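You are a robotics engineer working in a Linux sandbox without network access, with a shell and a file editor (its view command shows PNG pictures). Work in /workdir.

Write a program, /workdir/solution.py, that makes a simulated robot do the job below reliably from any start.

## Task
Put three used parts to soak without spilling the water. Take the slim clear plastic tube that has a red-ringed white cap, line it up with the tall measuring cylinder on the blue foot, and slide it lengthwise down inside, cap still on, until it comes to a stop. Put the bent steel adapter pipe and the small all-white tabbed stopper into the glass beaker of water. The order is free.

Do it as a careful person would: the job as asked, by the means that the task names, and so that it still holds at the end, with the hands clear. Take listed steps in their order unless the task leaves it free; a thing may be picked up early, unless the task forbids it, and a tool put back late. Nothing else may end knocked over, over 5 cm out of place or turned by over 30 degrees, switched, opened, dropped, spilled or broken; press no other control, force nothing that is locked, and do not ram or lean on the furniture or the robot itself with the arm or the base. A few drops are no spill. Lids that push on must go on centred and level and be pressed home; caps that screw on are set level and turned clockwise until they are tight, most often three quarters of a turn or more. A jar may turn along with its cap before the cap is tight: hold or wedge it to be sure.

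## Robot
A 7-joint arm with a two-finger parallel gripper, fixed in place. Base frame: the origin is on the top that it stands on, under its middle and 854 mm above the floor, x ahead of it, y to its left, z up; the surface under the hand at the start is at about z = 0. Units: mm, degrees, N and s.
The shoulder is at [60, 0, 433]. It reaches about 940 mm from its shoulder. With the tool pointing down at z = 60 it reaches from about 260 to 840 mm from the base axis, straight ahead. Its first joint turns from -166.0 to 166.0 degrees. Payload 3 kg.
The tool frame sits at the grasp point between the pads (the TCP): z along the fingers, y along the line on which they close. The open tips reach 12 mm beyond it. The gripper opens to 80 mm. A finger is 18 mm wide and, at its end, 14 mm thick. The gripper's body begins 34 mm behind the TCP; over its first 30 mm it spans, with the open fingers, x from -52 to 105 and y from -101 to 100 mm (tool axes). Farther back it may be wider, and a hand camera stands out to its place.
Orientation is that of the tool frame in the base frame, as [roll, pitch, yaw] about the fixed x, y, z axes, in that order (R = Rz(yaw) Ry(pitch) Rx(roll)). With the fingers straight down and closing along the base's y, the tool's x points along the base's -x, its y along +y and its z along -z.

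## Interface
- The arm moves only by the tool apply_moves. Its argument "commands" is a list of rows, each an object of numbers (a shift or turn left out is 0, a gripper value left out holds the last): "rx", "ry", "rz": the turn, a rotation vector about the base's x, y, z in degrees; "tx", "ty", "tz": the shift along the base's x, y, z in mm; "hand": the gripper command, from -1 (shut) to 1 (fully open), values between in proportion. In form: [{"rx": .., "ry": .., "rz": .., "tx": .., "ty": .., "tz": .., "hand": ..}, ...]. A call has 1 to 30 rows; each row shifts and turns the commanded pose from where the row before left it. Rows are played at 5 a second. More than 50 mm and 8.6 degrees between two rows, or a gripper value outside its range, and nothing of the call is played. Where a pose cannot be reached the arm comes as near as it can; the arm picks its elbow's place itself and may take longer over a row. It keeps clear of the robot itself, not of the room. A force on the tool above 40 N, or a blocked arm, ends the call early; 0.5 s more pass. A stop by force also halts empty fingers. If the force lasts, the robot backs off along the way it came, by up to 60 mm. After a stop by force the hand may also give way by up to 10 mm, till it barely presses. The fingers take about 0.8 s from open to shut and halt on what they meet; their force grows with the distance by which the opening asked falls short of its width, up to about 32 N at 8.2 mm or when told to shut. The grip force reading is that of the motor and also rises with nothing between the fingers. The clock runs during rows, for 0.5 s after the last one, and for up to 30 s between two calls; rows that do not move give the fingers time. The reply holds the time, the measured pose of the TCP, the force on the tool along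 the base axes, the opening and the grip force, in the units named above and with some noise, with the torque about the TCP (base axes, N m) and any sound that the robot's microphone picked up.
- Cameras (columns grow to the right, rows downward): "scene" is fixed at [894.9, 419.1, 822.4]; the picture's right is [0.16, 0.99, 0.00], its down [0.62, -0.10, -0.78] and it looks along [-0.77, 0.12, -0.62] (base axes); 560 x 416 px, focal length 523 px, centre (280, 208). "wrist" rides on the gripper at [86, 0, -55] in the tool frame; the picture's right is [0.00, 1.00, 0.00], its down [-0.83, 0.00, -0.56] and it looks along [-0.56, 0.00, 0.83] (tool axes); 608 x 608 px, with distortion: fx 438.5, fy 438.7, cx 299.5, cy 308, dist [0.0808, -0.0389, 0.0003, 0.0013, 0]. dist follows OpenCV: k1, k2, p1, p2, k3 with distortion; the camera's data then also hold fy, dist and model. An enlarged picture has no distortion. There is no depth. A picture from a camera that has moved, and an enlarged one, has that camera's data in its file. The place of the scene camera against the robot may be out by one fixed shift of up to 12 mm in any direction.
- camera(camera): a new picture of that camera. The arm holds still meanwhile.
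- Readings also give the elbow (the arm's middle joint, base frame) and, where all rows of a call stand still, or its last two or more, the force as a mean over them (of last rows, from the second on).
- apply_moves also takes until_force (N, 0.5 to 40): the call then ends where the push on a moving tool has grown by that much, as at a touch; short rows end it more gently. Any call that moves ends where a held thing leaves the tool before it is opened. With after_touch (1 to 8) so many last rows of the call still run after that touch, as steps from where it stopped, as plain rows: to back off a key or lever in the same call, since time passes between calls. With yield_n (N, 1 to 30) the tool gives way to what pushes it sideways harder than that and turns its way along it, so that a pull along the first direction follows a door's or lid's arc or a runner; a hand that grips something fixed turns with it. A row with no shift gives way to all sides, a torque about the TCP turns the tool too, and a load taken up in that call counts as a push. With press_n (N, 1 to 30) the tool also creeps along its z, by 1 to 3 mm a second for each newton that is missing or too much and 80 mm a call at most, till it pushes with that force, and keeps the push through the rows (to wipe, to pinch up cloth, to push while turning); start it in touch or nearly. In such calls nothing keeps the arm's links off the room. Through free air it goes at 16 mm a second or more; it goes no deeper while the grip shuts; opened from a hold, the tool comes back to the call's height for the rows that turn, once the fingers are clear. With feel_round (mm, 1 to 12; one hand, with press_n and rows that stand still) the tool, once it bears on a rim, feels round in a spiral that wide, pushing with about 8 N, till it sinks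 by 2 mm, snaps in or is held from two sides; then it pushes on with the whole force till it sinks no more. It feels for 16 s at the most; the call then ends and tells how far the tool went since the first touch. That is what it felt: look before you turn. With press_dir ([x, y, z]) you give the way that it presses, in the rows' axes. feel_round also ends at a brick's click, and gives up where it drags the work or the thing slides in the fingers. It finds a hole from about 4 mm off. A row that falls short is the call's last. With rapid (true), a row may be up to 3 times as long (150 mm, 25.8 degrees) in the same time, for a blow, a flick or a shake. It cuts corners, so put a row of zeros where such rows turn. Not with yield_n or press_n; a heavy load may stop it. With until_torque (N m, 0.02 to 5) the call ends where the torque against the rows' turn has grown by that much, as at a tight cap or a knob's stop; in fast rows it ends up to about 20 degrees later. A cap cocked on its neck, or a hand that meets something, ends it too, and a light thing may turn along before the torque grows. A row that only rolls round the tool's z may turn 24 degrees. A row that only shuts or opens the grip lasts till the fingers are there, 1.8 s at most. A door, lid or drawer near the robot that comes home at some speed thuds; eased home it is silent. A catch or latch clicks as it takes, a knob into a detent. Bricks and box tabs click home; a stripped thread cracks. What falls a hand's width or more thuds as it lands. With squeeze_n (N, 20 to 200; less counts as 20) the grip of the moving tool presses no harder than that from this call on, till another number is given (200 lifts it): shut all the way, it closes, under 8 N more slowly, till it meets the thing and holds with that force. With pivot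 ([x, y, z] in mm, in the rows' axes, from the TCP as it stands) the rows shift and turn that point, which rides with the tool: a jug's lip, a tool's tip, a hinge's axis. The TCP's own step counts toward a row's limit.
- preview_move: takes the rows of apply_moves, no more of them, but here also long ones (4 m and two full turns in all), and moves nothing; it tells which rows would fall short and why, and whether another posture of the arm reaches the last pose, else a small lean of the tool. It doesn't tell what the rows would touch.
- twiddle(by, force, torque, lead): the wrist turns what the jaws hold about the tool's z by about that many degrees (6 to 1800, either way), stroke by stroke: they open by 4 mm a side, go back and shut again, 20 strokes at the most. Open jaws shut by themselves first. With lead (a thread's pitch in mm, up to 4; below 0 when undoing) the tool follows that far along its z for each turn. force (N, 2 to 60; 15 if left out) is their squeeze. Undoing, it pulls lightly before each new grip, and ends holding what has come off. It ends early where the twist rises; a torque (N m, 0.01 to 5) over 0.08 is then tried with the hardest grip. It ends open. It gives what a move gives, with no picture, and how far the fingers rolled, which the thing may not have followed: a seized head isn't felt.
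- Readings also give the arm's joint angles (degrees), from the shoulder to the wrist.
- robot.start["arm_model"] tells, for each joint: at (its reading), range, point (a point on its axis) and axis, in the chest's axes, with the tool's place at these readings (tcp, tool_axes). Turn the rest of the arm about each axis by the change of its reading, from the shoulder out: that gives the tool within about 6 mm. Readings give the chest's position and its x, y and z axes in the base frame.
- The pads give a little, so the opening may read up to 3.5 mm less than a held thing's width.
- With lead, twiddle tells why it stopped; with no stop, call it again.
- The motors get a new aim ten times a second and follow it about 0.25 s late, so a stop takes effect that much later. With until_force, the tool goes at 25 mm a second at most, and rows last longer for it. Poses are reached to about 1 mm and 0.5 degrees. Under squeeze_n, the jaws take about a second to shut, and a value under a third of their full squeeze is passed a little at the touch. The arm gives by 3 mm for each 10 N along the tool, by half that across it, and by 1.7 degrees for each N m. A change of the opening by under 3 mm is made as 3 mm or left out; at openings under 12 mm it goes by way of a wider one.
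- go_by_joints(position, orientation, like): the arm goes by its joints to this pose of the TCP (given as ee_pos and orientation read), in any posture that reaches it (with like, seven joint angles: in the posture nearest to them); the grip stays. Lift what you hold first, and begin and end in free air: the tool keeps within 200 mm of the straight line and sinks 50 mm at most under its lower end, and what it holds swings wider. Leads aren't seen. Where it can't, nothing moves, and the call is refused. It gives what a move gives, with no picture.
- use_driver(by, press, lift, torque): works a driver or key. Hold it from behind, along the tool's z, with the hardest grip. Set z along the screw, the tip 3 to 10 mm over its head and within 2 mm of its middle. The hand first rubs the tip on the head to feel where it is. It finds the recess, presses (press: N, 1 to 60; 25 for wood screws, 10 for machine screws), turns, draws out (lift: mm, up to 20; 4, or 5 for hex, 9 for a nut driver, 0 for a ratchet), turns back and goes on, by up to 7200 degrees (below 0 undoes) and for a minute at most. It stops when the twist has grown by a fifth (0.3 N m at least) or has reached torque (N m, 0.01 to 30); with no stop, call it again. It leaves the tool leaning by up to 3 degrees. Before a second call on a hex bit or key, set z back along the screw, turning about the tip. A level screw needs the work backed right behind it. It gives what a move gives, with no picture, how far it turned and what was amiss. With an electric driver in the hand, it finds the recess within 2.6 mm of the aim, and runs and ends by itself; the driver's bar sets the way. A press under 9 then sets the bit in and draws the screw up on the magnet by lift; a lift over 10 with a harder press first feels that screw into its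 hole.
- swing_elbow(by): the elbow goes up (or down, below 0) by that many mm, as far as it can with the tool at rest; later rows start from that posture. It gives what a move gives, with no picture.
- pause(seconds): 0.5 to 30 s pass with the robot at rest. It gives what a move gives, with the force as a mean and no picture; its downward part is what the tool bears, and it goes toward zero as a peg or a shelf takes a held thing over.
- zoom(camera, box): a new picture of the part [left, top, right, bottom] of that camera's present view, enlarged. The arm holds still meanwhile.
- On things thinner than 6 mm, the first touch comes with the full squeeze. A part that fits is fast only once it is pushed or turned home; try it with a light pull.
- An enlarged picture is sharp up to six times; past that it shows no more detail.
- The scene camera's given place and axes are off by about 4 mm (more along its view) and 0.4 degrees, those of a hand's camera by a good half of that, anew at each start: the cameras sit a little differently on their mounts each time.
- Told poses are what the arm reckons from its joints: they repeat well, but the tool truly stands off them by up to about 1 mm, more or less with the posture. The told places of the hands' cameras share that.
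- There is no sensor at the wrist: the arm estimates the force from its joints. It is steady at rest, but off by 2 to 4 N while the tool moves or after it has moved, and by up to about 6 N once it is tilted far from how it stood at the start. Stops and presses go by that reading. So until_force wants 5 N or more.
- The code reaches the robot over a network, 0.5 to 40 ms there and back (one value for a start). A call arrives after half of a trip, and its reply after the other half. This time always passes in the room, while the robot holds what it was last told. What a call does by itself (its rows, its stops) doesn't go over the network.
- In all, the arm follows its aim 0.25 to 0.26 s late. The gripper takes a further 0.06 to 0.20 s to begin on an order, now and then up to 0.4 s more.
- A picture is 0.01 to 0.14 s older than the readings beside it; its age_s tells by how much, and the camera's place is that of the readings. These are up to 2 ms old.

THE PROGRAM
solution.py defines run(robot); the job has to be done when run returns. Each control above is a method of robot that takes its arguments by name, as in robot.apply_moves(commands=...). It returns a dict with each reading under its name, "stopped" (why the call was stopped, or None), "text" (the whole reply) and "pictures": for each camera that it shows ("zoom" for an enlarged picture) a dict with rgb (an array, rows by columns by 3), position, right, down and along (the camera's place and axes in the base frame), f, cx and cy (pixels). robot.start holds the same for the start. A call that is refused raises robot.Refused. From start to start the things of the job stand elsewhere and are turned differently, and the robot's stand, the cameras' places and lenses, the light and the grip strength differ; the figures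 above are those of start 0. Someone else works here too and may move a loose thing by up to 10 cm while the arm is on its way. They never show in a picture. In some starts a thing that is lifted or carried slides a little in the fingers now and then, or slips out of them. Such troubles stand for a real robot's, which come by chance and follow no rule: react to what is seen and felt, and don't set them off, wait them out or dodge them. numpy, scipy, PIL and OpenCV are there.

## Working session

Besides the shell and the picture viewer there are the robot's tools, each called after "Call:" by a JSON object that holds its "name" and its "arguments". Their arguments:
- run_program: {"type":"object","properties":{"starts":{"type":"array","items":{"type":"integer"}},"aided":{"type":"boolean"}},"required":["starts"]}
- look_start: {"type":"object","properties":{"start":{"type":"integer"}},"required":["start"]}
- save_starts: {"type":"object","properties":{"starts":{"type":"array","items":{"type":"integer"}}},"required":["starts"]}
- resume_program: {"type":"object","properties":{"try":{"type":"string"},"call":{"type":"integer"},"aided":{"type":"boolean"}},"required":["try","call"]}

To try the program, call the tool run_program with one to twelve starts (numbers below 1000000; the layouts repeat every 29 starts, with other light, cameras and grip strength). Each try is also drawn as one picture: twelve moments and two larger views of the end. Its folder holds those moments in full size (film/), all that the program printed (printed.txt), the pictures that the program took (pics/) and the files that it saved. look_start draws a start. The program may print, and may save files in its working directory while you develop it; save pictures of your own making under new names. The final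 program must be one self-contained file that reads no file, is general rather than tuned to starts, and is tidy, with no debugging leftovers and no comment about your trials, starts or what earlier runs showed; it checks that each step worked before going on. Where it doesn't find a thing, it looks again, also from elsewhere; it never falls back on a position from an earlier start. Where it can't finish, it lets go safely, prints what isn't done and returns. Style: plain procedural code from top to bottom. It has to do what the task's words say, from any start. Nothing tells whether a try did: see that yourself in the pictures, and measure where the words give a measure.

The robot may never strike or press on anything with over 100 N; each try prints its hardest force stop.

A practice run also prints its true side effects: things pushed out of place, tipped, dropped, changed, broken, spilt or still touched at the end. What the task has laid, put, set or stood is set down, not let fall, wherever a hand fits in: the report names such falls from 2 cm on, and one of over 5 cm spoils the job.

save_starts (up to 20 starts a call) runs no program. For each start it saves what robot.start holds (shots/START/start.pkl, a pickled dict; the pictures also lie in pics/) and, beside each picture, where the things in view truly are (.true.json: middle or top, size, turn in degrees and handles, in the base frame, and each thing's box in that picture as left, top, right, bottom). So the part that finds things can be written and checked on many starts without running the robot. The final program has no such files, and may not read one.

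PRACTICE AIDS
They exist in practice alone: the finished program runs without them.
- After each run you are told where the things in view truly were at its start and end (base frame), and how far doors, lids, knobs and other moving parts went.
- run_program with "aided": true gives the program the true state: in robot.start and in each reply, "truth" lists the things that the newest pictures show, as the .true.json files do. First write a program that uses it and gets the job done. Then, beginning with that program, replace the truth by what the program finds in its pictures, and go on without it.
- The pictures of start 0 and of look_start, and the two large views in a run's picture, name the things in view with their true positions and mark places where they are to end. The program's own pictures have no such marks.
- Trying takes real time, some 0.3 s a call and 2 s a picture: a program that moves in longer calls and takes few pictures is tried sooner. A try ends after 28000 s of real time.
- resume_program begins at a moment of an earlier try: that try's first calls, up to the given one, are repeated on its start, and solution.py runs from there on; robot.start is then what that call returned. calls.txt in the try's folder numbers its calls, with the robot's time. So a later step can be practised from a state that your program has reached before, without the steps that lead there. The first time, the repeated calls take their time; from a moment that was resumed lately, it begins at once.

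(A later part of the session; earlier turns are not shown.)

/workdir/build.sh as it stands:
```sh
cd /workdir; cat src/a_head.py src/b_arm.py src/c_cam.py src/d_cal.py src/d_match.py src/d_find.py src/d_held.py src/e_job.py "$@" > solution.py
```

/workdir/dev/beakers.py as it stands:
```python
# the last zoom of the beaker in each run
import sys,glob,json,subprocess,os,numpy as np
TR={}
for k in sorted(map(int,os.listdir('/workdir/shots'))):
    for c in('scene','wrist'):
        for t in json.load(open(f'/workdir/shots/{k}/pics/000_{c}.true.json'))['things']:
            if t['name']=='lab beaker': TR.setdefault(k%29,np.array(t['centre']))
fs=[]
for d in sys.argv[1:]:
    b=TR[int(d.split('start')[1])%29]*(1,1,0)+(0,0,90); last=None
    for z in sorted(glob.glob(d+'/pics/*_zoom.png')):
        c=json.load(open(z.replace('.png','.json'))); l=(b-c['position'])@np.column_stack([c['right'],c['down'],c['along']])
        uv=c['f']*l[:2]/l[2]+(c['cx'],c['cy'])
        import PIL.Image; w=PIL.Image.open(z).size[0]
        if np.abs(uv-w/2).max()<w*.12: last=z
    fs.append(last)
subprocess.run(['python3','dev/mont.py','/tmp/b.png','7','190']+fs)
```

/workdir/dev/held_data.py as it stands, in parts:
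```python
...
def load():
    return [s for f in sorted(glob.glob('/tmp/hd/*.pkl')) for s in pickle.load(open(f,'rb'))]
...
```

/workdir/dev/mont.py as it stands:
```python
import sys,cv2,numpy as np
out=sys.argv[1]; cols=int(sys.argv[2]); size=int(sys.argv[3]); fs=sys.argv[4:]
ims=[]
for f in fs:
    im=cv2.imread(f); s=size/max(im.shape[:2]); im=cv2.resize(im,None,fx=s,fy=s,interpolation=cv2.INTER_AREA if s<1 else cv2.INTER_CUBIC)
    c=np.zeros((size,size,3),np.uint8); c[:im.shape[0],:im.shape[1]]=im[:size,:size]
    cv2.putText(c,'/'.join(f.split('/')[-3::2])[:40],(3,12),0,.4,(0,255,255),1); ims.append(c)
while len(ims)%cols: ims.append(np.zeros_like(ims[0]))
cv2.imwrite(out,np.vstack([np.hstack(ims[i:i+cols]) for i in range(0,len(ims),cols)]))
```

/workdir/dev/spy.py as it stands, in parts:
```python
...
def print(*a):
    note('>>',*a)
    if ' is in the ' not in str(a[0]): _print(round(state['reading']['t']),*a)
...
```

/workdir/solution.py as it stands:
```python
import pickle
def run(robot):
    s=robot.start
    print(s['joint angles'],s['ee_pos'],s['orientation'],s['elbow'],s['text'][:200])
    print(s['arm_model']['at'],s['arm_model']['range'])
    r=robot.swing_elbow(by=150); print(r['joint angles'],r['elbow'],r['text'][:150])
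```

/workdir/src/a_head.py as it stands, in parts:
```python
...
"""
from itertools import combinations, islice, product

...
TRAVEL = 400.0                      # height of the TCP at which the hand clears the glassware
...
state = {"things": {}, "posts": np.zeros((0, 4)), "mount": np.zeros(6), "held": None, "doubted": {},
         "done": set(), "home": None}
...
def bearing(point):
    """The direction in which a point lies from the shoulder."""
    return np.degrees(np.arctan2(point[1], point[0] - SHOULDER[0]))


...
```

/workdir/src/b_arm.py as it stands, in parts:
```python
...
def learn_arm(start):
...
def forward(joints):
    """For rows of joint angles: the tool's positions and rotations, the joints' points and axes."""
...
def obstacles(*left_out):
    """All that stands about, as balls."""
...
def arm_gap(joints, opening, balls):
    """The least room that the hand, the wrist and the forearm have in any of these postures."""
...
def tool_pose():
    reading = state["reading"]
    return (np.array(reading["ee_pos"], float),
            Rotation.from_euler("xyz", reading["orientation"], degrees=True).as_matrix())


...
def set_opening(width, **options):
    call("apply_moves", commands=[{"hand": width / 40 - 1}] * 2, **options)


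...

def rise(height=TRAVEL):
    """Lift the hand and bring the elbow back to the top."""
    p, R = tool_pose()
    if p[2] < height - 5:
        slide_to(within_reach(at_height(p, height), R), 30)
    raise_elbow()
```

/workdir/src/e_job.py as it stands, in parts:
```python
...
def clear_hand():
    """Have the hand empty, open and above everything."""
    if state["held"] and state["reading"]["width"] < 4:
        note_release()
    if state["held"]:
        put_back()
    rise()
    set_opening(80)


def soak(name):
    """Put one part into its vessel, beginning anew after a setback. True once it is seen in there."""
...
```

```bash
cd /workdir && python3 - <<'E'
def rep(s,a,b):
    assert s.count(a)==1,a
    return s.replace(a,b)
s=open('src/b_arm.py').read()
s=rep(s,'''def rise(height=TRAVEL):''','''def unwind():
    """If a joint has run up against its stop, go by the joints to an easy posture over the bench."""
    joints = np.array(state["reading"]["joint angles"])
    low, high = state["arm"]["range"]
    if np.minimum(joints - low, high - joints).min() > 3:
        return
    sides = sorted(range(10, 100, 20), key=lambda side: abs(side - bearing(tool_pose()[0])))
    tracks = [np.linspace(joints, (side, -28, 0, 120, 0, 88, -45), 25) for side in sides]
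    least = min(30, arm_gap(joints[None], 80, obstacles()) - 1)
    for track in tracks:
        if arm_gap(track, 80, obstacles()) > least:
            print("unwinding the arm")
            for like, p, R in zip(track[6::6], *forward(track[6::6])[:2]):
                angles = Rotation.from_matrix(R).as_euler("xyz", degrees=True)
                with suppress(Setback):             # a step that is refused is made together with the next
                    call("go_by_joints", position=p.tolist(), orientation=angles.tolist(), like=like.tolist())
            return


def rise(height=TRAVEL):''')
open('src/b_arm.py','w').write(s)
s=open('src/a_head.py').read()
s=rep(s,'from itertools import','from contextlib import suppress\nfrom itertools import')
open('src/a_head.py','w').write(s)
s=open('src/e_job.py').read()
s=rep(s,'''    rise()
    set_opening(80)
''','''    rise()
    set_opening(80)
    unwind()
''')
open('src/e_job.py','w').write(s)
E
cat > dev/t_unwind.py <<'E'
_c0=call
def call(control,**a):
    try: r=_c0(control,**a)
    except Setback as e:
        print('REFUSED',str(e)[:200]); raise
    if control=='go_by_joints': print(np.round(a['like']),r['joint angles'],r['ee_pos'],r['stopped'],r['t'])
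    return r
def run(robot):
    state["robot"], state["reading"] = robot, robot.start
    learn_arm(robot.start); m=robot.start['arm_model']; ch=np.array(robot.start['chest axes'])
    state['arm']['tool']=(np.array(m['tcp'])@ch+robot.start['chest position'],(np.array(m['tool_axes'])@ch).T)
    print('model err',forward(np.array([robot.start['joint angles']]))[0]-robot.start['ee_pos'])
    state['things']={'cylinder':{'at':np.array([711,150,245.]),'axes':np.eye(3)},'beaker':{'at':np.array([237,268,90.]),'axes':np.eye(3)}}
    unwind()
E
bash build.sh dev/t_unwind.py
```

```text
(no output)
```

Call:
{"name": "resume_program", "arguments": {"try": "074_start900026", "call": 100}}

```text
start 900026: the program ran to its end; ended at 134 s after 4 calls; force stops 0; side effects: none; picture: runs/076_start900026/film.png
truly, at the start (base frame, mm): plastic reservoir tube middle [610.0, 42.0, 9.0], turned 180.0 degrees; measuring cylinder middle [711.0, 150.0, 121.0], turned -138.0 degrees; white tabbed stopper middle [647.0, 263.0, 6.0], turned 97.0 degrees; lab beaker middle [237.0, 268.0, 44.0], turned 156.0 degrees; bent steel adapter middle [302.0, 155.0, 5.0], turned 180.0 degrees
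truly, at the end (base frame, mm): plastic reservoir tube middle [610.0, 42.0, 9.0], turned 180.0 degrees; measuring cylinder middle [711.0, 150.0, 121.0], turned -138.0 degrees; white tabbed stopper middle [236.0, 272.0, 31.0], turned 89.0 degrees; lab beaker middle [237.0, 268.0, 44.0], turned 157.0 degrees; bent steel adapter middle [302.0, 155.0, 5.0], turned 180.0 degrees
truly, parts that move: valve knob turns from 0 (shut) to 180 (open) degrees: -0 at the start, -0 to -0 on the way, -0 at the end
model err [[-0.0841924  -0.1512949  -0.56913287]]
unwinding the arm
[  62.  -40.  -37.  153. -123.   -3.  -83.] [61.3, -39.8, -36.4, 152.9, -123.5, -3.1, -81.6] [384.7, 269.6, 509.2] None 129.2
[ 58. -36. -25. 142. -82.  28. -70.] [55.0, -35.5, -22.6, 142.2, -80.5, 26.0, -70.5] [492.3, 251.0, 614.5] None 130.9
[ 54. -32. -12. 131. -41.  58. -58.] [54.0, -32.1, -12.4, 131.1, -40.8, 57.8, -57.5] [469.9, 241.8, 625.5] None 132.6
[ 50. -28.   0. 120.   0.  88. -45.] [49.5, -28.0, 0.4, 120.0, 0.1, 88.0, -45.0] [316.8, 305.7, 613.2] None 134.3
```

```bash
cd /workdir && bash build.sh; awk 'length>120' solution.py; python3 -c "import ast;ast.parse(open('solution.py').read())"; diff old/solution_0930.py solution.py | grep -c '^[<>]'; python3 -c "print([n%29 for n in (900026,900055,900084,900113)])"; python3 dev/beakers.py runs/074_start{900025,900050,610001,630003,650005,660006}; d=runs/074_start900026/pics; e=runs/074_start620002/pics; python3 dev/mont.py /tmp/m.png 6 190 $d/215_zoom.png $(ls $e/*zoom.png | tail -4 | head -1); python3 - <<'E'
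import cv2,numpy as np
a,b=cv2.imread('/tmp/m.png'),cv2.imread('/tmp/b.png'); w=max(a.shape[1],b.shape[1])
cv2.imwrite('/tmp/m.png',np.vstack([np.pad(x,((0,0),(0,w-x.shape[1]),(0,0))) for x in (a,b)]))
E
```

```text
21
[11, 11, 11, 11]
```

View /tmp/m.png

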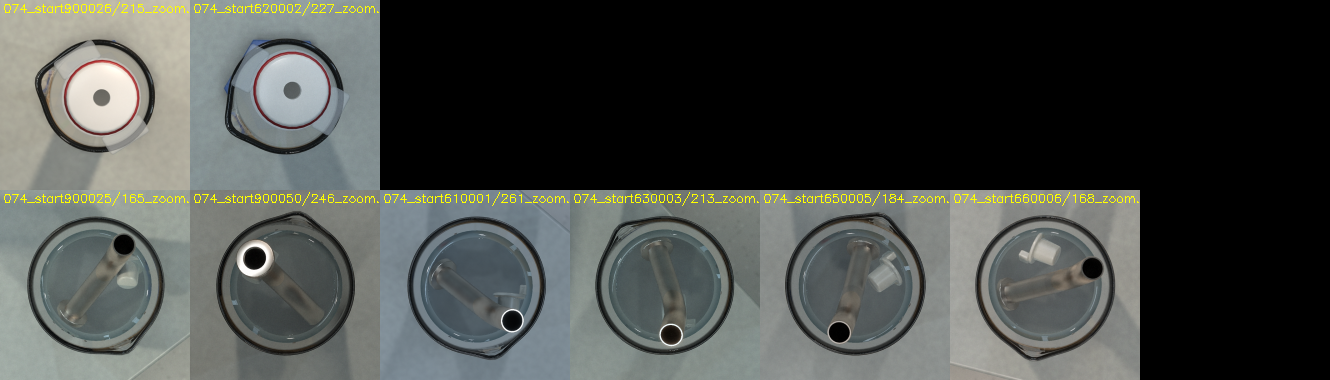

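Call:
{"name": "run_program", "arguments": {"starts": [900055,900084,900113,710001,720002,730003,740004,750005,760006,770007,780008,790009]}}

```text
start 900055: the program ran to its end; ended at 321 s after 235 calls; force stops 0; side effects: none; picture: runs/077_start900055/film.png
truly, at the start (base frame, mm): plastic reservoir tube middle [610.0, 42.0, 9.0], turned 180.0 degrees; measuring cylinder middle [711.0, 150.0, 121.0], turned -138.0 degrees; white tabbed stopper middle [647.0, 263.0, 6.0], turned 97.0 degrees; lab beaker middle [237.0, 268.0, 44.0], turned 156.0 degrees; bent steel adapter middle [302.0, 155.0, 5.0], turned 180.0 degrees
truly, at the end (base frame, mm): plastic reservoir tube middle [711.0, 147.0, 196.0], turned 165.0 degrees; measuring cylinder middle [711.0, 150.0, 121.0], turned -138.0 degrees; white tabbed stopper middle [235.0, 250.0, 33.0], turned -141.0 degrees; lab beaker middle [236.0, 268.0, 44.0], turned 156.0 degrees; bent steel adapter middle [235.0, 273.0, 42.0], turned -17.0 degrees; red-ringed cap middle [711.0, 147.0, 255.0], turned 165.0 degrees
truly, parts that move: front carton flap turns from 0 (shut) to 180 (open) degrees: 104 at the start, 104 to 104 on the way, 104 at the end; back carton flap turns from 0 (shut) to 180 (open) degrees: 104 at the start, 104 to 104 on the way, 104 at the end; valve knob turns from 0 (shut) to 180 (open) degrees: -0 at the start, -0 to -0 on the way, -0 at the end
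unwinding the arm
the stopper is in the beaker
the adapter is in the beaker
moving the tube to where it can be taken properly
the tube is in the cylinder

start 900084: the program ran to its end; ended at 322 s after 235 calls; force stops 0; side effects: none; picture: runs/077_start900084/film.png
truly, at the start (base frame, mm): plastic reservoir tube middle [610.0, 42.0, 9.0], turned 180.0 degrees; measuring cylinder middle [711.0, 150.0, 121.0], turned -138.0 degrees; white tabbed stopper middle [647.0, 263.0, 6.0], turned 97.0 degrees; lab beaker middle [237.0, 268.0, 44.0], turned 156.0 degrees; bent steel adapter middle [302.0, 155.0, 5.0], turned 180.0 degrees; front carton flap middle [740.0, -147.0, 314.0], turned to 104.0 degrees (shut 0.0, open 180.0); back carton flap middle [740.0, -214.0, 314.0], turned to 104.0 degrees (shut 0.0, open 180.0); wide glass flask middle [462.0, -139.0, 31.0], turned -172.0 degrees; narrow glass flask middle [373.0, -157.0, 21.0], turned -173.0 degrees; narrow glass flask middle [328.0, -158.0, 21.0], turned -179.0 degrees; narrow glass flask middle [414.0, -172.0, 21.0], turned -168.0 degrees; black flask cap middle [473.0, -211.0, 36.0], turned -172.0 degrees; grey flask cap middle [384.0, -241.0, 26.0], turned -173.0 degrees; grey flask cap middle [331.0, -243.0, 26.0], turned -179.0 degrees; narrow glass flask middle [284.0, -165.0, 21.0], turned 175.0 degrees
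truly, at the end (base frame, mm): plastic reservoir tube middle [710.0, 147.0, 196.0], turned 165.0 degrees; measuring cylinder middle [711.0, 150.0, 121.0], turned -138.0 degrees; lab beaker middle [236.0, 268.0, 44.0], turned 156.0 degrees; bent steel adapter middle [234.0, 268.0, 42.0], turned -79.0 degrees; red-ringed cap middle [710.0, 147.0, 255.0], turned 165.0 degrees; front carton flap middle [740.0, -147.0, 314.0], turned to 104.0 degrees (shut 0.0, open 180.0); back carton flap middle [740.0, -214.0, 314.0], turned to 104.0 degrees (shut 0.0, open 180.0); tall carton middle [740.0, -180.0, 150.0], turned 180.0 degrees
truly, parts that move: front carton flap turns from 0 (shut) to 180 (open) degrees: 104 at the start, 104 to 104 on the way, 104 at the end; back carton flap turns from 0 (shut) to 180 (open) degrees: 104 at the start, 104 to 104 on the way, 104 at the end; valve knob turns from 0 (shut) to 180 (open) degrees: -0 at the start, -0 to -0 on the way, -0 at the end
the stopper is in the beaker
the adapter is in the beaker
moving the tube to where it can be taken properly
the tube is in the cylinder

start 900113: the program ran to its end; ended at 364 s after 260 calls; force stops 0; side effects: none; picture: runs/077_start900113/film.png
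truly, at the start (base frame, mm): plastic reservoir tube middle [610.0, 42.0, 9.0], turned 180.0 degrees; measuring cylinder middle [711.0, 150.0, 121.0], turned -138.0 degrees; white tabbed stopper middle [647.0, 263.0, 6.0], turned 97.0 degrees; lab beaker middle [237.0, 268.0, 44.0], turned 157.0 degrees; bent steel adapter middle [302.0, 155.0, 5.0], turned 180.0 degrees; front carton flap middle [740.0, -147.0, 314.0], turned to 104.0 degrees (shut 0.0, open 180.0); back carton flap middle [740.0, -213.0, 314.0], turned to 104.0 degrees (shut 0.0, open 180.0)
truly, at the end (base frame, mm): plastic reservoir tube middle [712.0, 148.0, 196.0], turned 165.0 degrees; measuring cylinder middle [711.0, 150.0, 121.0], turned -138.0 degrees; lab beaker middle [236.0, 268.0, 44.0], turned 156.0 degrees; bent steel adapter middle [235.0, 271.0, 42.0], turned 6.0 degrees; red-ringed cap middle [712.0, 148.0, 255.0], turned 165.0 degrees; front carton flap middle [740.0, -147.0, 314.0], turned to 104.0 degrees (shut 0.0, open 180.0); back carton flap middle [740.0, -213.0, 314.0], turned to 104.0 degrees (shut 0.0, open 180.0); tall carton middle [740.0, -180.0, 150.0], turned 180.0 degrees
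truly, parts that move: front carton flap turns from 0 (shut) to 180 (open) degrees: 104 at the start, 104 to 104 on the way, 104 at the end; back carton flap turns from 0 (shut) to 180 (open) degrees: 104 at the start, 104 to 104 on the way, 104 at the end; valve knob turns from 0 (shut) to 180 (open) degrees: -0 at the start, -0 to -0 on the way, -0 at the end
unwinding the arm
the stopper is in the beaker
the adapter is in the beaker
moving the tube to where it can be taken properly
the tube has slid by 5 mm in the fingers
the tube did not go home; drawing it out again
the tube has slid by 5 mm in the fingers
the tube is in the cylinder

start 710001: the program ran to its end; ended at 294 s after 214 calls; force stops 0; side effects: none; picture: runs/077_start710001/film.png
truly, at the start (base frame, mm): plastic reservoir tube middle [331.0, 461.0, 9.0], turned -135.0 degrees; measuring cylinder middle [393.0, 774.0, 121.0], turned -173.0 degrees; white tabbed stopper middle [384.0, 569.0, 6.0], turned 37.0 degrees; lab beaker middle [-1.0, 568.0, 44.0], turned -7.0 degrees; bent steel adapter middle [33.0, 324.0, 5.0], turned -135.0 degrees; front carton flap middle [556.0, 420.0, 314.0], turned to 104.0 degrees (shut 0.0, open 180.0); back carton flap middle [603.0, 372.0, 314.0], turned to 104.0 degrees (shut 0.0, open 180.0)
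truly, at the end (base frame, mm): plastic reservoir tube middle [393.0, 772.0, 196.0], turned -120.0 degrees; measuring cylinder middle [393.0, 774.0, 121.0], turned -173.0 degrees; lab beaker middle [-1.0, 568.0, 44.0], turned -7.0 degrees; red-ringed cap middle [393.0, 772.0, 255.0], turned -120.0 degrees; front carton flap middle [556.0, 420.0, 314.0], turned to 104.0 degrees (shut 0.0, open 180.0)
truly, parts that move: front carton flap turns from 0 (shut) to 180 (open) degrees: 104 at the start, 104 to 104 on the way, 104 at the end; back carton flap turns from 0 (shut) to 180 (open) degrees: 104 at the start, 104 to 104 on the way, 104 at the end; valve knob turns from 0 (shut) to 180 (open) degrees: -0 at the start, -0 to -0 on the way, -0 at the end
the stopper is in the beaker
the adapter is in the beaker
the tube is in the cylinder

start 720002: the program ran to its end; ended at 265 s after 201 calls; force stops 0; side effects: none; picture: runs/077_start720002/film.png
truly, at the start (base frame, mm): plastic reservoir tube middle [402.0, 461.0, 9.0], turned -135.0 degrees; measuring cylinder middle [332.0, 648.0, 121.0], turned 158.0 degrees; white tabbed stopper middle [147.0, 374.0, 6.0], turned -26.0 degrees; lab beaker middle [6.0, 481.0, 44.0], turned -137.0 degrees; bent steel adapter middle [104.0, 324.0, 5.0], turned -135.0 degrees; front carton flap middle [627.0, 420.0, 314.0], turned to 104.0 degrees (shut 0.0, open 180.0); back carton flap middle [674.0, 373.0, 314.0], turned to 104.0 degrees (shut 0.0, open 180.0)
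truly, at the end (base frame, mm): plastic reservoir tube middle [332.0, 648.0, 196.0], turned -135.0 degrees; measuring cylinder middle [332.0, 648.0, 121.0], turned 158.0 degrees; white tabbed stopper middle [8.0, 459.0, 33.0], turned -68.0 degrees; lab beaker middle [6.0, 481.0, 44.0], turned -137.0 degrees; bent steel adapter middle [6.0, 481.0, 42.0], turned 9.0 degrees; red-ringed cap middle [332.0, 648.0, 255.0], turned -135.0 degrees; front carton flap middle [627.0, 420.0, 314.0], turned to 104.0 degrees (shut 0.0, open 180.0)
truly, parts that move: front carton flap turns from 0 (shut) to 180 (open) degrees: 104 at the start, 104 to 104 on the way, 104 at the end; back carton flap turns from 0 (shut) to 180 (open) degrees: 104 at the start, 104 to 104 on the way, 104 at the end; valve knob turns from 0 (shut) to 180 (open) degrees: -0 at the start, -0 to -0 on the way, -0 at the end
the stopper is in the beaker
the adapter is in the beaker
the tube is in the cylinder

start 730003: the program ran to its end; ended at 366 s after 294 calls; force stops 0; side effects: none; picture: runs/077_start730003/film.png
truly, at the start (base frame, mm): plastic reservoir tube middle [331.0, 461.0, 9.0], turned -135.0 degrees; measuring cylinder middle [283.0, 759.0, 121.0], turned 131.0 degrees; white tabbed stopper middle [236.0, 726.0, 6.0], turned -30.0 degrees; lab beaker middle [118.0, 661.0, 44.0], turned -171.0 degrees; bent steel adapter middle [33.0, 324.0, 5.0], turned -135.0 degrees; front carton flap middle [556.0, 420.0, 314.0], turned to 104.0 degrees (shut 0.0, open 180.0); back carton flap middle [603.0, 372.0, 314.0], turned to 104.0 degrees (shut 0.0, open 180.0); tall carton middle [580.0, 396.0, 150.0], turned -135.0 degrees
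truly, at the end (base frame, mm): plastic reservoir tube middle [285.0, 761.0, 196.0], turned -105.0 degrees; measuring cylinder middle [284.0, 759.0, 121.0], turned 130.0 degrees; white tabbed stopper middle [126.0, 674.0, 33.0], turned 85.0 degrees; lab beaker middle [118.0, 662.0, 44.0], turned -171.0 degrees; bent steel adapter middle [116.0, 662.0, 41.0], turned 176.0 degrees; red-ringed cap middle [285.0, 761.0, 255.0], turned -105.0 degrees
truly, parts that move: front carton flap turns from 0 (shut) to 180 (open) degrees: 104 at the start, 104 to 104 on the way, 104 at the end; back carton flap turns from 0 (shut) to 180 (open) degrees: 104 at the start, 104 to 104 on the way, 104 at the end; valve knob turns from 0 (shut) to 180 (open) degrees: -0 at the start, -0 to -0 on the way, -0 at the end
standing the cylinder aside to get at the stopper
the stopper is in the beaker
the adapter is in the beaker
the tube is in the cylinder

start 740004: the program ran to its end; ended at 294 s after 227 calls; force stops 0; side effects: none; picture: runs/077_start740004/film.png
truly, at the start (base frame, mm): plastic reservoir tube middle [610.0, 42.0, 9.0], turned 180.0 degrees; measuring cylinder middle [711.0, 150.0, 121.0], turned -138.0 degrees; white tabbed stopper middle [647.0, 263.0, 6.0], turned 97.0 degrees; lab beaker middle [237.0, 268.0, 44.0], turned 157.0 degrees; bent steel adapter middle [302.0, 155.0, 5.0], turned 180.0 degrees
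truly, at the end (base frame, mm): plastic reservoir tube middle [712.0, 151.0, 196.0], turned 178.0 degrees; measuring cylinder middle [711.0, 150.0, 121.0], turned -138.0 degrees; white tabbed stopper middle [221.0, 254.0, 33.0], turned 92.0 degrees; lab beaker middle [236.0, 269.0, 44.0], turned 156.0 degrees; bent steel adapter middle [236.0, 272.0, 42.0], turned -20.0 degrees; red-ringed cap middle [712.0, 151.0, 255.0], turned 178.0 degrees; front carton flap middle [740.0, -147.0, 314.0], turned to 104.0 degrees (shut 0.0, open 180.0); back carton flap middle [740.0, -213.0, 314.0], turned to 104.0 degrees (shut 0.0, open 180.0); tall carton middle [740.0, -180.0, 150.0], turned 180.0 degrees
truly, parts that move: front carton flap turns from 0 (shut) to 180 (open) degrees: 104 at the start, 104 to 104 on the way, 104 at the end; back carton flap turns from 0 (shut) to 180 (open) degrees: 104 at the start, 104 to 104 on the way, 104 at the end; valve knob turns from 0 (shut) to 180 (open) degrees: -0 at the start, -0 to -0 on the way, -0 at the end
the stopper is in the beaker
the adapter is in the beaker
moving the tube to where it can be taken properly
the tube is in the cylinder

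start 750005: the program ran to its end; ended at 286 s after 201 calls; force stops 0; side effects: none; picture: runs/077_start750005/film.png
truly, at the start (base frame, mm): plastic reservoir tube middle [331.0, 532.0, 9.0], turned -135.0 degrees; measuring cylinder middle [176.0, 605.0, 121.0], turned 56.0 degrees; white tabbed stopper middle [377.0, 655.0, 6.0], turned -166.0 degrees; lab beaker middle [36.0, 693.0, 44.0], turned 39.0 degrees; bent steel adapter middle [33.0, 394.0, 5.0], turned -135.0 degrees
truly, at the end (base frame, mm): plastic reservoir tube middle [176.0, 606.0, 196.0], turned -105.0 degrees; measuring cylinder middle [176.0, 605.0, 121.0], turned 56.0 degrees; white tabbed stopper middle [45.0, 712.0, 33.0], turned 84.0 degrees; lab beaker middle [36.0, 693.0, 44.0], turned 39.0 degrees; bent steel adapter middle [39.0, 692.0, 42.0], turned -147.0 degrees; red-ringed cap middle [176.0, 606.0, 255.0], turned -105.0 degrees; front carton flap middle [556.0, 490.0, 314.0], turned to 104.0 degrees (shut 0.0, open 180.0)
truly, parts that move: front carton flap turns from 0 (shut) to 180 (open) degrees: 104 at the start, 104 to 104 on the way, 104 at the end; back carton flap turns from 0 (shut) to 180 (open) degrees: 104 at the start, 104 to 104 on the way, 104 at the end; valve knob turns from 0 (shut) to 180 (open) degrees: -0 at the start, -0 to -0 on the way, -0 at the end
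the stopper is in the beaker
the adapter is in the beaker
the tube is in the cylinder

start 760006: the program ran to its end; ended at 275 s after 205 calls; force stops 0; side effects: none; picture: runs/077_start760006/film.png
truly, at the start (base frame, mm): plastic reservoir tube middle [366.0, 497.0, 9.0], turned -135.0 degrees; measuring cylinder middle [279.0, 838.0, 121.0], turned 180.0 degrees; white tabbed stopper middle [257.0, 458.0, 6.0], turned 32.0 degrees; lab beaker middle [228.0, 707.0, 44.0], turned 42.0 degrees; bent steel adapter middle [68.0, 359.0, 5.0], turned -135.0 degrees
truly, at the end (base frame, mm): plastic reservoir tube middle [279.0, 838.0, 196.0], turned -165.0 degrees; measuring cylinder middle [279.0, 838.0, 121.0], turned 179.0 degrees; white tabbed stopper middle [213.0, 702.0, 32.0], turned -108.0 degrees; lab beaker middle [228.0, 708.0, 44.0], turned 42.0 degrees; bent steel adapter middle [227.0, 708.0, 42.0], turned -77.0 degrees; red-ringed cap middle [279.0, 838.0, 255.0], turned -165.0 degrees
truly, parts that move: front carton flap turns from 0 (shut) to 180 (open) degrees: 104 at the start, 104 to 104 on the way, 104 at the end; back carton flap turns from 0 (shut) to 180 (open) degrees: 104 at the start, 104 to 104 on the way, 104 at the end; valve knob turns from 0 (shut) to 180 (open) degrees: -0 at the start, -0 to -0 on the way, -0 at the end
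the stopper is in the beaker
the adapter is in the beaker
the tube is in the cylinder

start 770007: the program ran to its end; ended at 259 s after 200 calls; force stops 0; side effects: none; picture: runs/077_start770007/film.png
truly, at the start (base frame, mm): plastic reservoir tube middle [366.0, 497.0, 9.0], turned -135.0 degrees; measuring cylinder middle [251.0, 788.0, 121.0], turned -81.0 degrees; white tabbed stopper middle [8.0, 518.0, 6.0], turned 88.0 degrees; lab beaker middle [143.0, 557.0, 44.0], turned -31.0 degrees; bent steel adapter middle [68.0, 359.0, 5.0], turned -135.0 degrees; back carton flap middle [639.0, 408.0, 314.0], turned to 104.0 degrees (shut 0.0, open 180.0); front carton flap middle [591.0, 455.0, 314.0], turned to 104.0 degrees (shut 0.0, open 180.0); tall carton middle [615.0, 431.0, 150.0], turned -135.0 degrees
truly, at the end (base frame, mm): plastic reservoir tube middle [251.0, 787.0, 196.0], turned -105.0 degrees; measuring cylinder middle [251.0, 789.0, 121.0], turned -81.0 degrees; lab beaker middle [142.0, 557.0, 44.0], turned -31.0 degrees; bent steel adapter middle [143.0, 557.0, 42.0], turned 138.0 degrees; red-ringed cap middle [251.0, 787.0, 255.0], turned -105.0 degrees
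truly, parts that move: back carton flap turns from 0 (shut) to 180 (open) degrees: 104 at the start, 104 to 104 on the way, 104 at the end; front carton flap turns from 0 (shut) to 180 (open) degrees: 104 at the start, 104 to 104 on the way, 104 at the end; valve knob turns from 0 (shut) to 180 (open) degrees: -0 at the start, -0 to -0 on the way, -0 at the end
the stopper is in the beaker
the adapter is in the beaker
the tube is in the cylinder

start 780008: the program ran to its end; ended at 258 s after 201 calls; force stops 0; side effects: none; picture: runs/077_start780008/film.png
truly, at the start (base frame, mm): plastic reservoir tube middle [610.0, 92.0, 9.0], turned 180.0 degrees; measuring cylinder middle [709.0, 347.0, 121.0], turned -91.0 degrees; white tabbed stopper middle [370.0, 280.0, 6.0], turned -64.0 degrees; lab beaker middle [285.0, 387.0, 44.0], turned -87.0 degrees; bent steel adapter middle [302.0, 205.0, 5.0], turned 180.0 degrees
truly, at the end (base frame, mm): plastic reservoir tube middle [707.0, 346.0, 196.0], turned -150.0 degrees; measuring cylinder middle [709.0, 347.0, 121.0], turned -91.0 degrees; lab beaker middle [285.0, 387.0, 44.0], turned -87.0 degrees; bent steel adapter middle [285.0, 381.0, 42.0], turned 6.0 degrees; red-ringed cap middle [707.0, 346.0, 255.0], turned -150.0 degrees
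truly, parts that move: front carton flap turns from 0 (shut) to 180 (open) degrees: 104 at the start, 104 to 104 on the way, 104 at the end; back carton flap turns from 0 (shut) to 180 (open) degrees: 104 at the start, 104 to 104 on the way, 104 at the end; valve knob turns from 0 (shut) to 180 (open) degrees: -0 at the start, -0 to -0 on the way, -0 at the end
the stopper is in the beaker
the adapter is in the beaker
the tube is in the cylinder

start 790009: the program ran to its end; ended at 307 s after 230 calls; force stops 0; side effects: none; picture: runs/077_start790009/film.png
truly, at the start (base frame, mm): plastic reservoir tube middle [366.0, 497.0, 9.0], turned -135.0 degrees; measuring cylinder middle [247.0, 758.0, 121.0], turned 155.0 degrees; white tabbed stopper middle [88.0, 589.0, 6.0], turned -3.0 degrees; lab beaker middle [206.0, 483.0, 44.0], turned 37.0 degrees; bent steel adapter middle [68.0, 359.0, 5.0], turned -135.0 degrees; front carton flap middle [591.0, 455.0, 314.0], turned to 104.0 degrees (shut 0.0, open 180.0)
truly, at the end (base frame, mm): plastic reservoir tube middle [247.0, 757.0, 196.0], turned -90.0 degrees; measuring cylinder middle [247.0, 758.0, 121.0], turned 155.0 degrees; lab beaker middle [206.0, 483.0, 44.0], turned 37.0 degrees; red-ringed cap middle [247.0, 757.0, 255.0], turned -90.0 degrees
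truly, parts that move: front carton flap turns from 0 (shut) to 180 (open) degrees: 104 at the start, 104 to 104 on the way, 104 at the end; back carton flap turns from 0 (shut) to 180 (open) degrees: 104 at the start, 104 to 104 on the way, 104 at the end; valve knob turns from 0 (shut) to 180 (open) degrees: -0 at the start, -0 to -0 on the way, -0 at the end
the stopper is in the beaker
the adapter is in the beaker
moving the tube to where it can be taken properly
the tube is in the cylinder
```

```bash
cd /workdir && ls runs | tail -30 && cat dev/beakers.py && cp solution.py old/solution_final.py && python3 dev/beakers.py runs/077_start{900084,900113,710001,770007,780008,790009}
```

```text
073_start900020
073_start900021
073_start900022
073_start900023
074_start610001
074_start620002
074_start630003
074_start640004
074_start650005
074_start660006
074_start900024
074_start900025
074_start900026
074_start900027
074_start900028
074_start900050
075_start900026
076_start900026
077_start710001
077_start720002
077_start730003
077_start740004
077_start750005
077_start760006
077_start770007
077_start780008
077_start790009
077_start900055
077_start900084
077_start900113
# the last zoom of the beaker in each run
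import sys,glob,json,subprocess,os,numpy as np
TR={}
for k in sorted(map(int,os.listdir('/workdir/shots'))):
    for c in('scene','wrist'):
        for t in json.load(open(f'/workdir/shots/{k}/pics/000_{c}.true.json'))['things']:
            if t['name']=='lab beaker': TR.setdefault(k%29,np.array(t['centre']))
fs=[]
for d in sys.argv[1:]:
    b=TR[int(d.split('start')[1])%29]*(1,1,0)+(0,0,90); last=None
    for z in sorted(glob.glob(d+'/pics/*_zoom.png')):
        c=json.load(open(z.replace('.png','.json'))); l=(b-c['position'])@np.column_stack([c['right'],c['down'],c['along']])
        uv=c['f']*l[:2]/l[2]+(c['cx'],c['cy'])
        import PIL.Image; w=PIL.Image.open(z).size[0]
        if np.abs(uv-w/2).max()<w*.12: last=z
    fs.append(last)
subprocess.run(['python3','dev/mont.py','/tmp/b.png','7','190']+fs)
```

View /tmp/b.png

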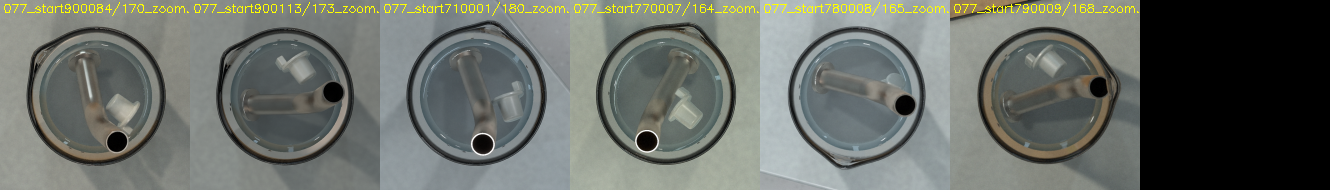

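```bash
cd /workdir && cat dev/mont.py; wc solution.py; for d in runs/077_* runs/074_start900050 runs/074_start630003; do echo == $d; cat $d/printed.txt | tail -12; done; ls runs/077_start710001
```

```text
import sys,cv2,numpy as np
out=sys.argv[1]; cols=int(sys.argv[2]); size=int(sys.argv[3]); fs=sys.argv[4:]
ims=[]
for f in fs:
    im=cv2.imread(f); s=size/max(im.shape[:2]); im=cv2.resize(im,None,fx=s,fy=s,interpolation=cv2.INTER_AREA if s<1 else cv2.INTER_CUBIC)
    c=np.zeros((size,size,3),np.uint8); c[:im.shape[0],:im.shape[1]]=im[:size,:size]
    cv2.putText(c,'/'.join(f.split('/')[-3::2])[:40],(3,12),0,.4,(0,255,255),1); ims.append(c)
while len(ims)%cols: ims.append(np.zeros_like(ims[0]))
cv2.imwrite(out,np.vstack([np.hstack(ims[i:i+cols]) for i in range(0,len(ims),cols)]))
 1494  9328 72663 solution.py
== runs/077_start710001
the stopper is in the beaker
the adapter is in the beaker
the tube is in the cylinder
== runs/077_start720002
the stopper is in the beaker
the adapter is in the beaker
the tube is in the cylinder
== runs/077_start730003
standing the cylinder aside to get at the stopper
the stopper is in the beaker
the adapter is in the beaker
the tube is in the cylinder
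== runs/077_start740004
the stopper is in the beaker
the adapter is in the beaker
moving the tube to where it can be taken properly
the tube is in the cylinder
== runs/077_start750005
the stopper is in the beaker
the adapter is in the beaker
the tube is in the cylinder
== runs/077_start760006
the stopper is in the beaker
the adapter is in the beaker
the tube is in the cylinder
== runs/077_start770007
the stopper is in the beaker
the adapter is in the beaker
the tube is in the cylinder
== runs/077_start780008
the stopper is in the beaker
the adapter is in the beaker
the tube is in the cylinder
== runs/077_start790009
the stopper is in the beaker
the adapter is in the beaker
moving the tube to where it can be taken properly
the tube is in the cylinder
== runs/077_start900055
unwinding the arm
the stopper is in the beaker
the adapter is in the beaker
moving the tube to where it can be taken properly
the tube is in the cylinder
== runs/077_start900084
the stopper is in the beaker
the adapter is in the beaker
moving the tube to where it can be taken properly
the tube is in the cylinder
== runs/077_start900113
unwinding the arm
the stopper is in the beaker
the adapter is in the beaker
moving the tube to where it can be taken properly
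the tube has slid by 5 mm in the fingers
the tube did not go home; drawing it out again
the tube has slid by 5 mm in the fingers
the tube is in the cylinder
== runs/074_start900050
standing the cylinder aside to get at the stopper
the stopper is in the beaker
the adapter has slid by 14 mm in the fingers
the adapter is in the beaker
the tube is in the cylinder
== runs/074_start630003
the stopper slipped out of the fingers
found the stopper at another place
the stopper is in the beaker
the adapter is in the beaker
the tube is in the cylinder
calls.txt
film
film.png
pics
printed.txt
solution.py
```

```bash
cd /workdir && cat > dev/beakers_all.py <<'E'
import sys,glob,json,subprocess,os,numpy as np,PIL.Image
TR={}
for k in sorted(map(int,os.listdir('/workdir/shots'))):
    for c in('scene','wrist'):
        for t in json.load(open(f'/workdir/shots/{k}/pics/000_{c}.true.json'))['things']:
            if t['name']=='lab beaker': TR.setdefault(k%29,np.array(t['centre']))
fs=[]
for d in sys.argv[1:]:
    b=TR[int(d.split('start')[1])%29]*(1,1,0)+(0,0,90); got=[]
    for z in sorted(glob.glob(d+'/pics/*_zoom.png')):
        c=json.load(open(z.replace('.png','.json'))); l=(b-c['position'])@np.column_stack([c['right'],c['down'],c['along']])
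        uv=c['f']*l[:2]/l[2]+(c['cx'],c['cy'])
        w=PIL.Image.open(z).size[0]
        if np.abs(uv-w/2).max()<w*.12: got.append(z)
    print(d,len(got)); fs+=(got[:1]*4+got)[-4:]
subprocess.run(['python3','dev/mont.py','/tmp/b2.png','4','330']+fs)
E
python3 dev/beakers_all.py runs/077_start780008 runs/074_start900050 runs/074_start630003
cp solution.py /tmp/before.py; bash build.sh >/dev/null 2>&1; cmp solution.py /tmp/before.py && cmp solution.py runs/077_start710001/solution.py && echo same
grep -n -i -E "truth|open\(|imwrite|pickle|debug|savez|np\.save|start [0-9]|trial|TODO" solution.py | head
```

```text
runs/077_start780008 4
runs/074_start900050 4
runs/074_start630003 4
same
960:    def trial(tilt, drop):
968:    best = trial(0, 0)
972:            best = max([trial(best[1] + tilt, best[2] + drop) for tilt, drop in changes], key=lambda tried: tried[0])
```

View /tmp/b2.png

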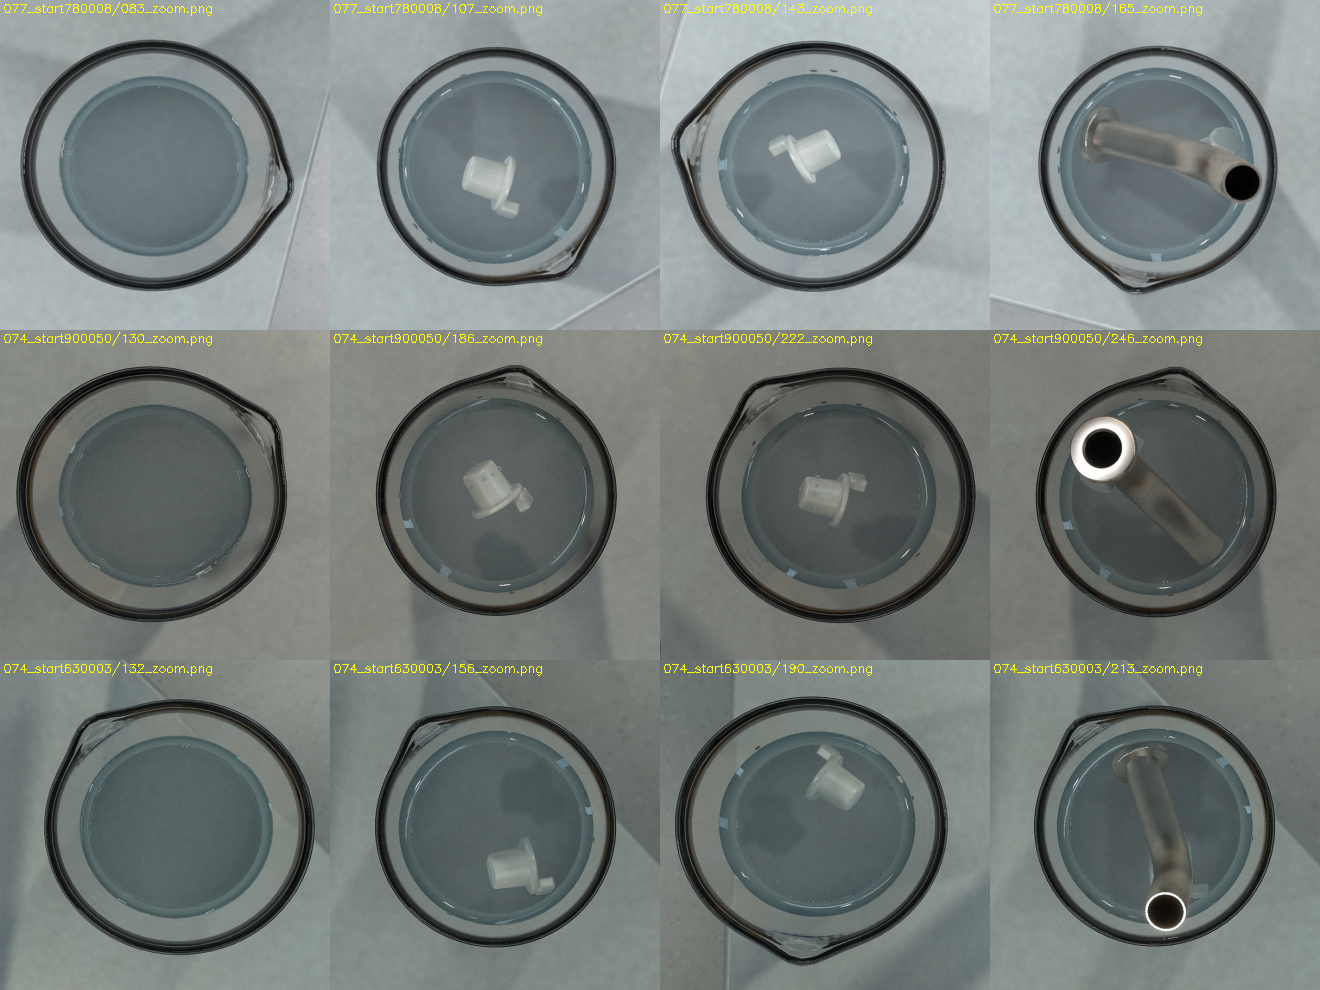

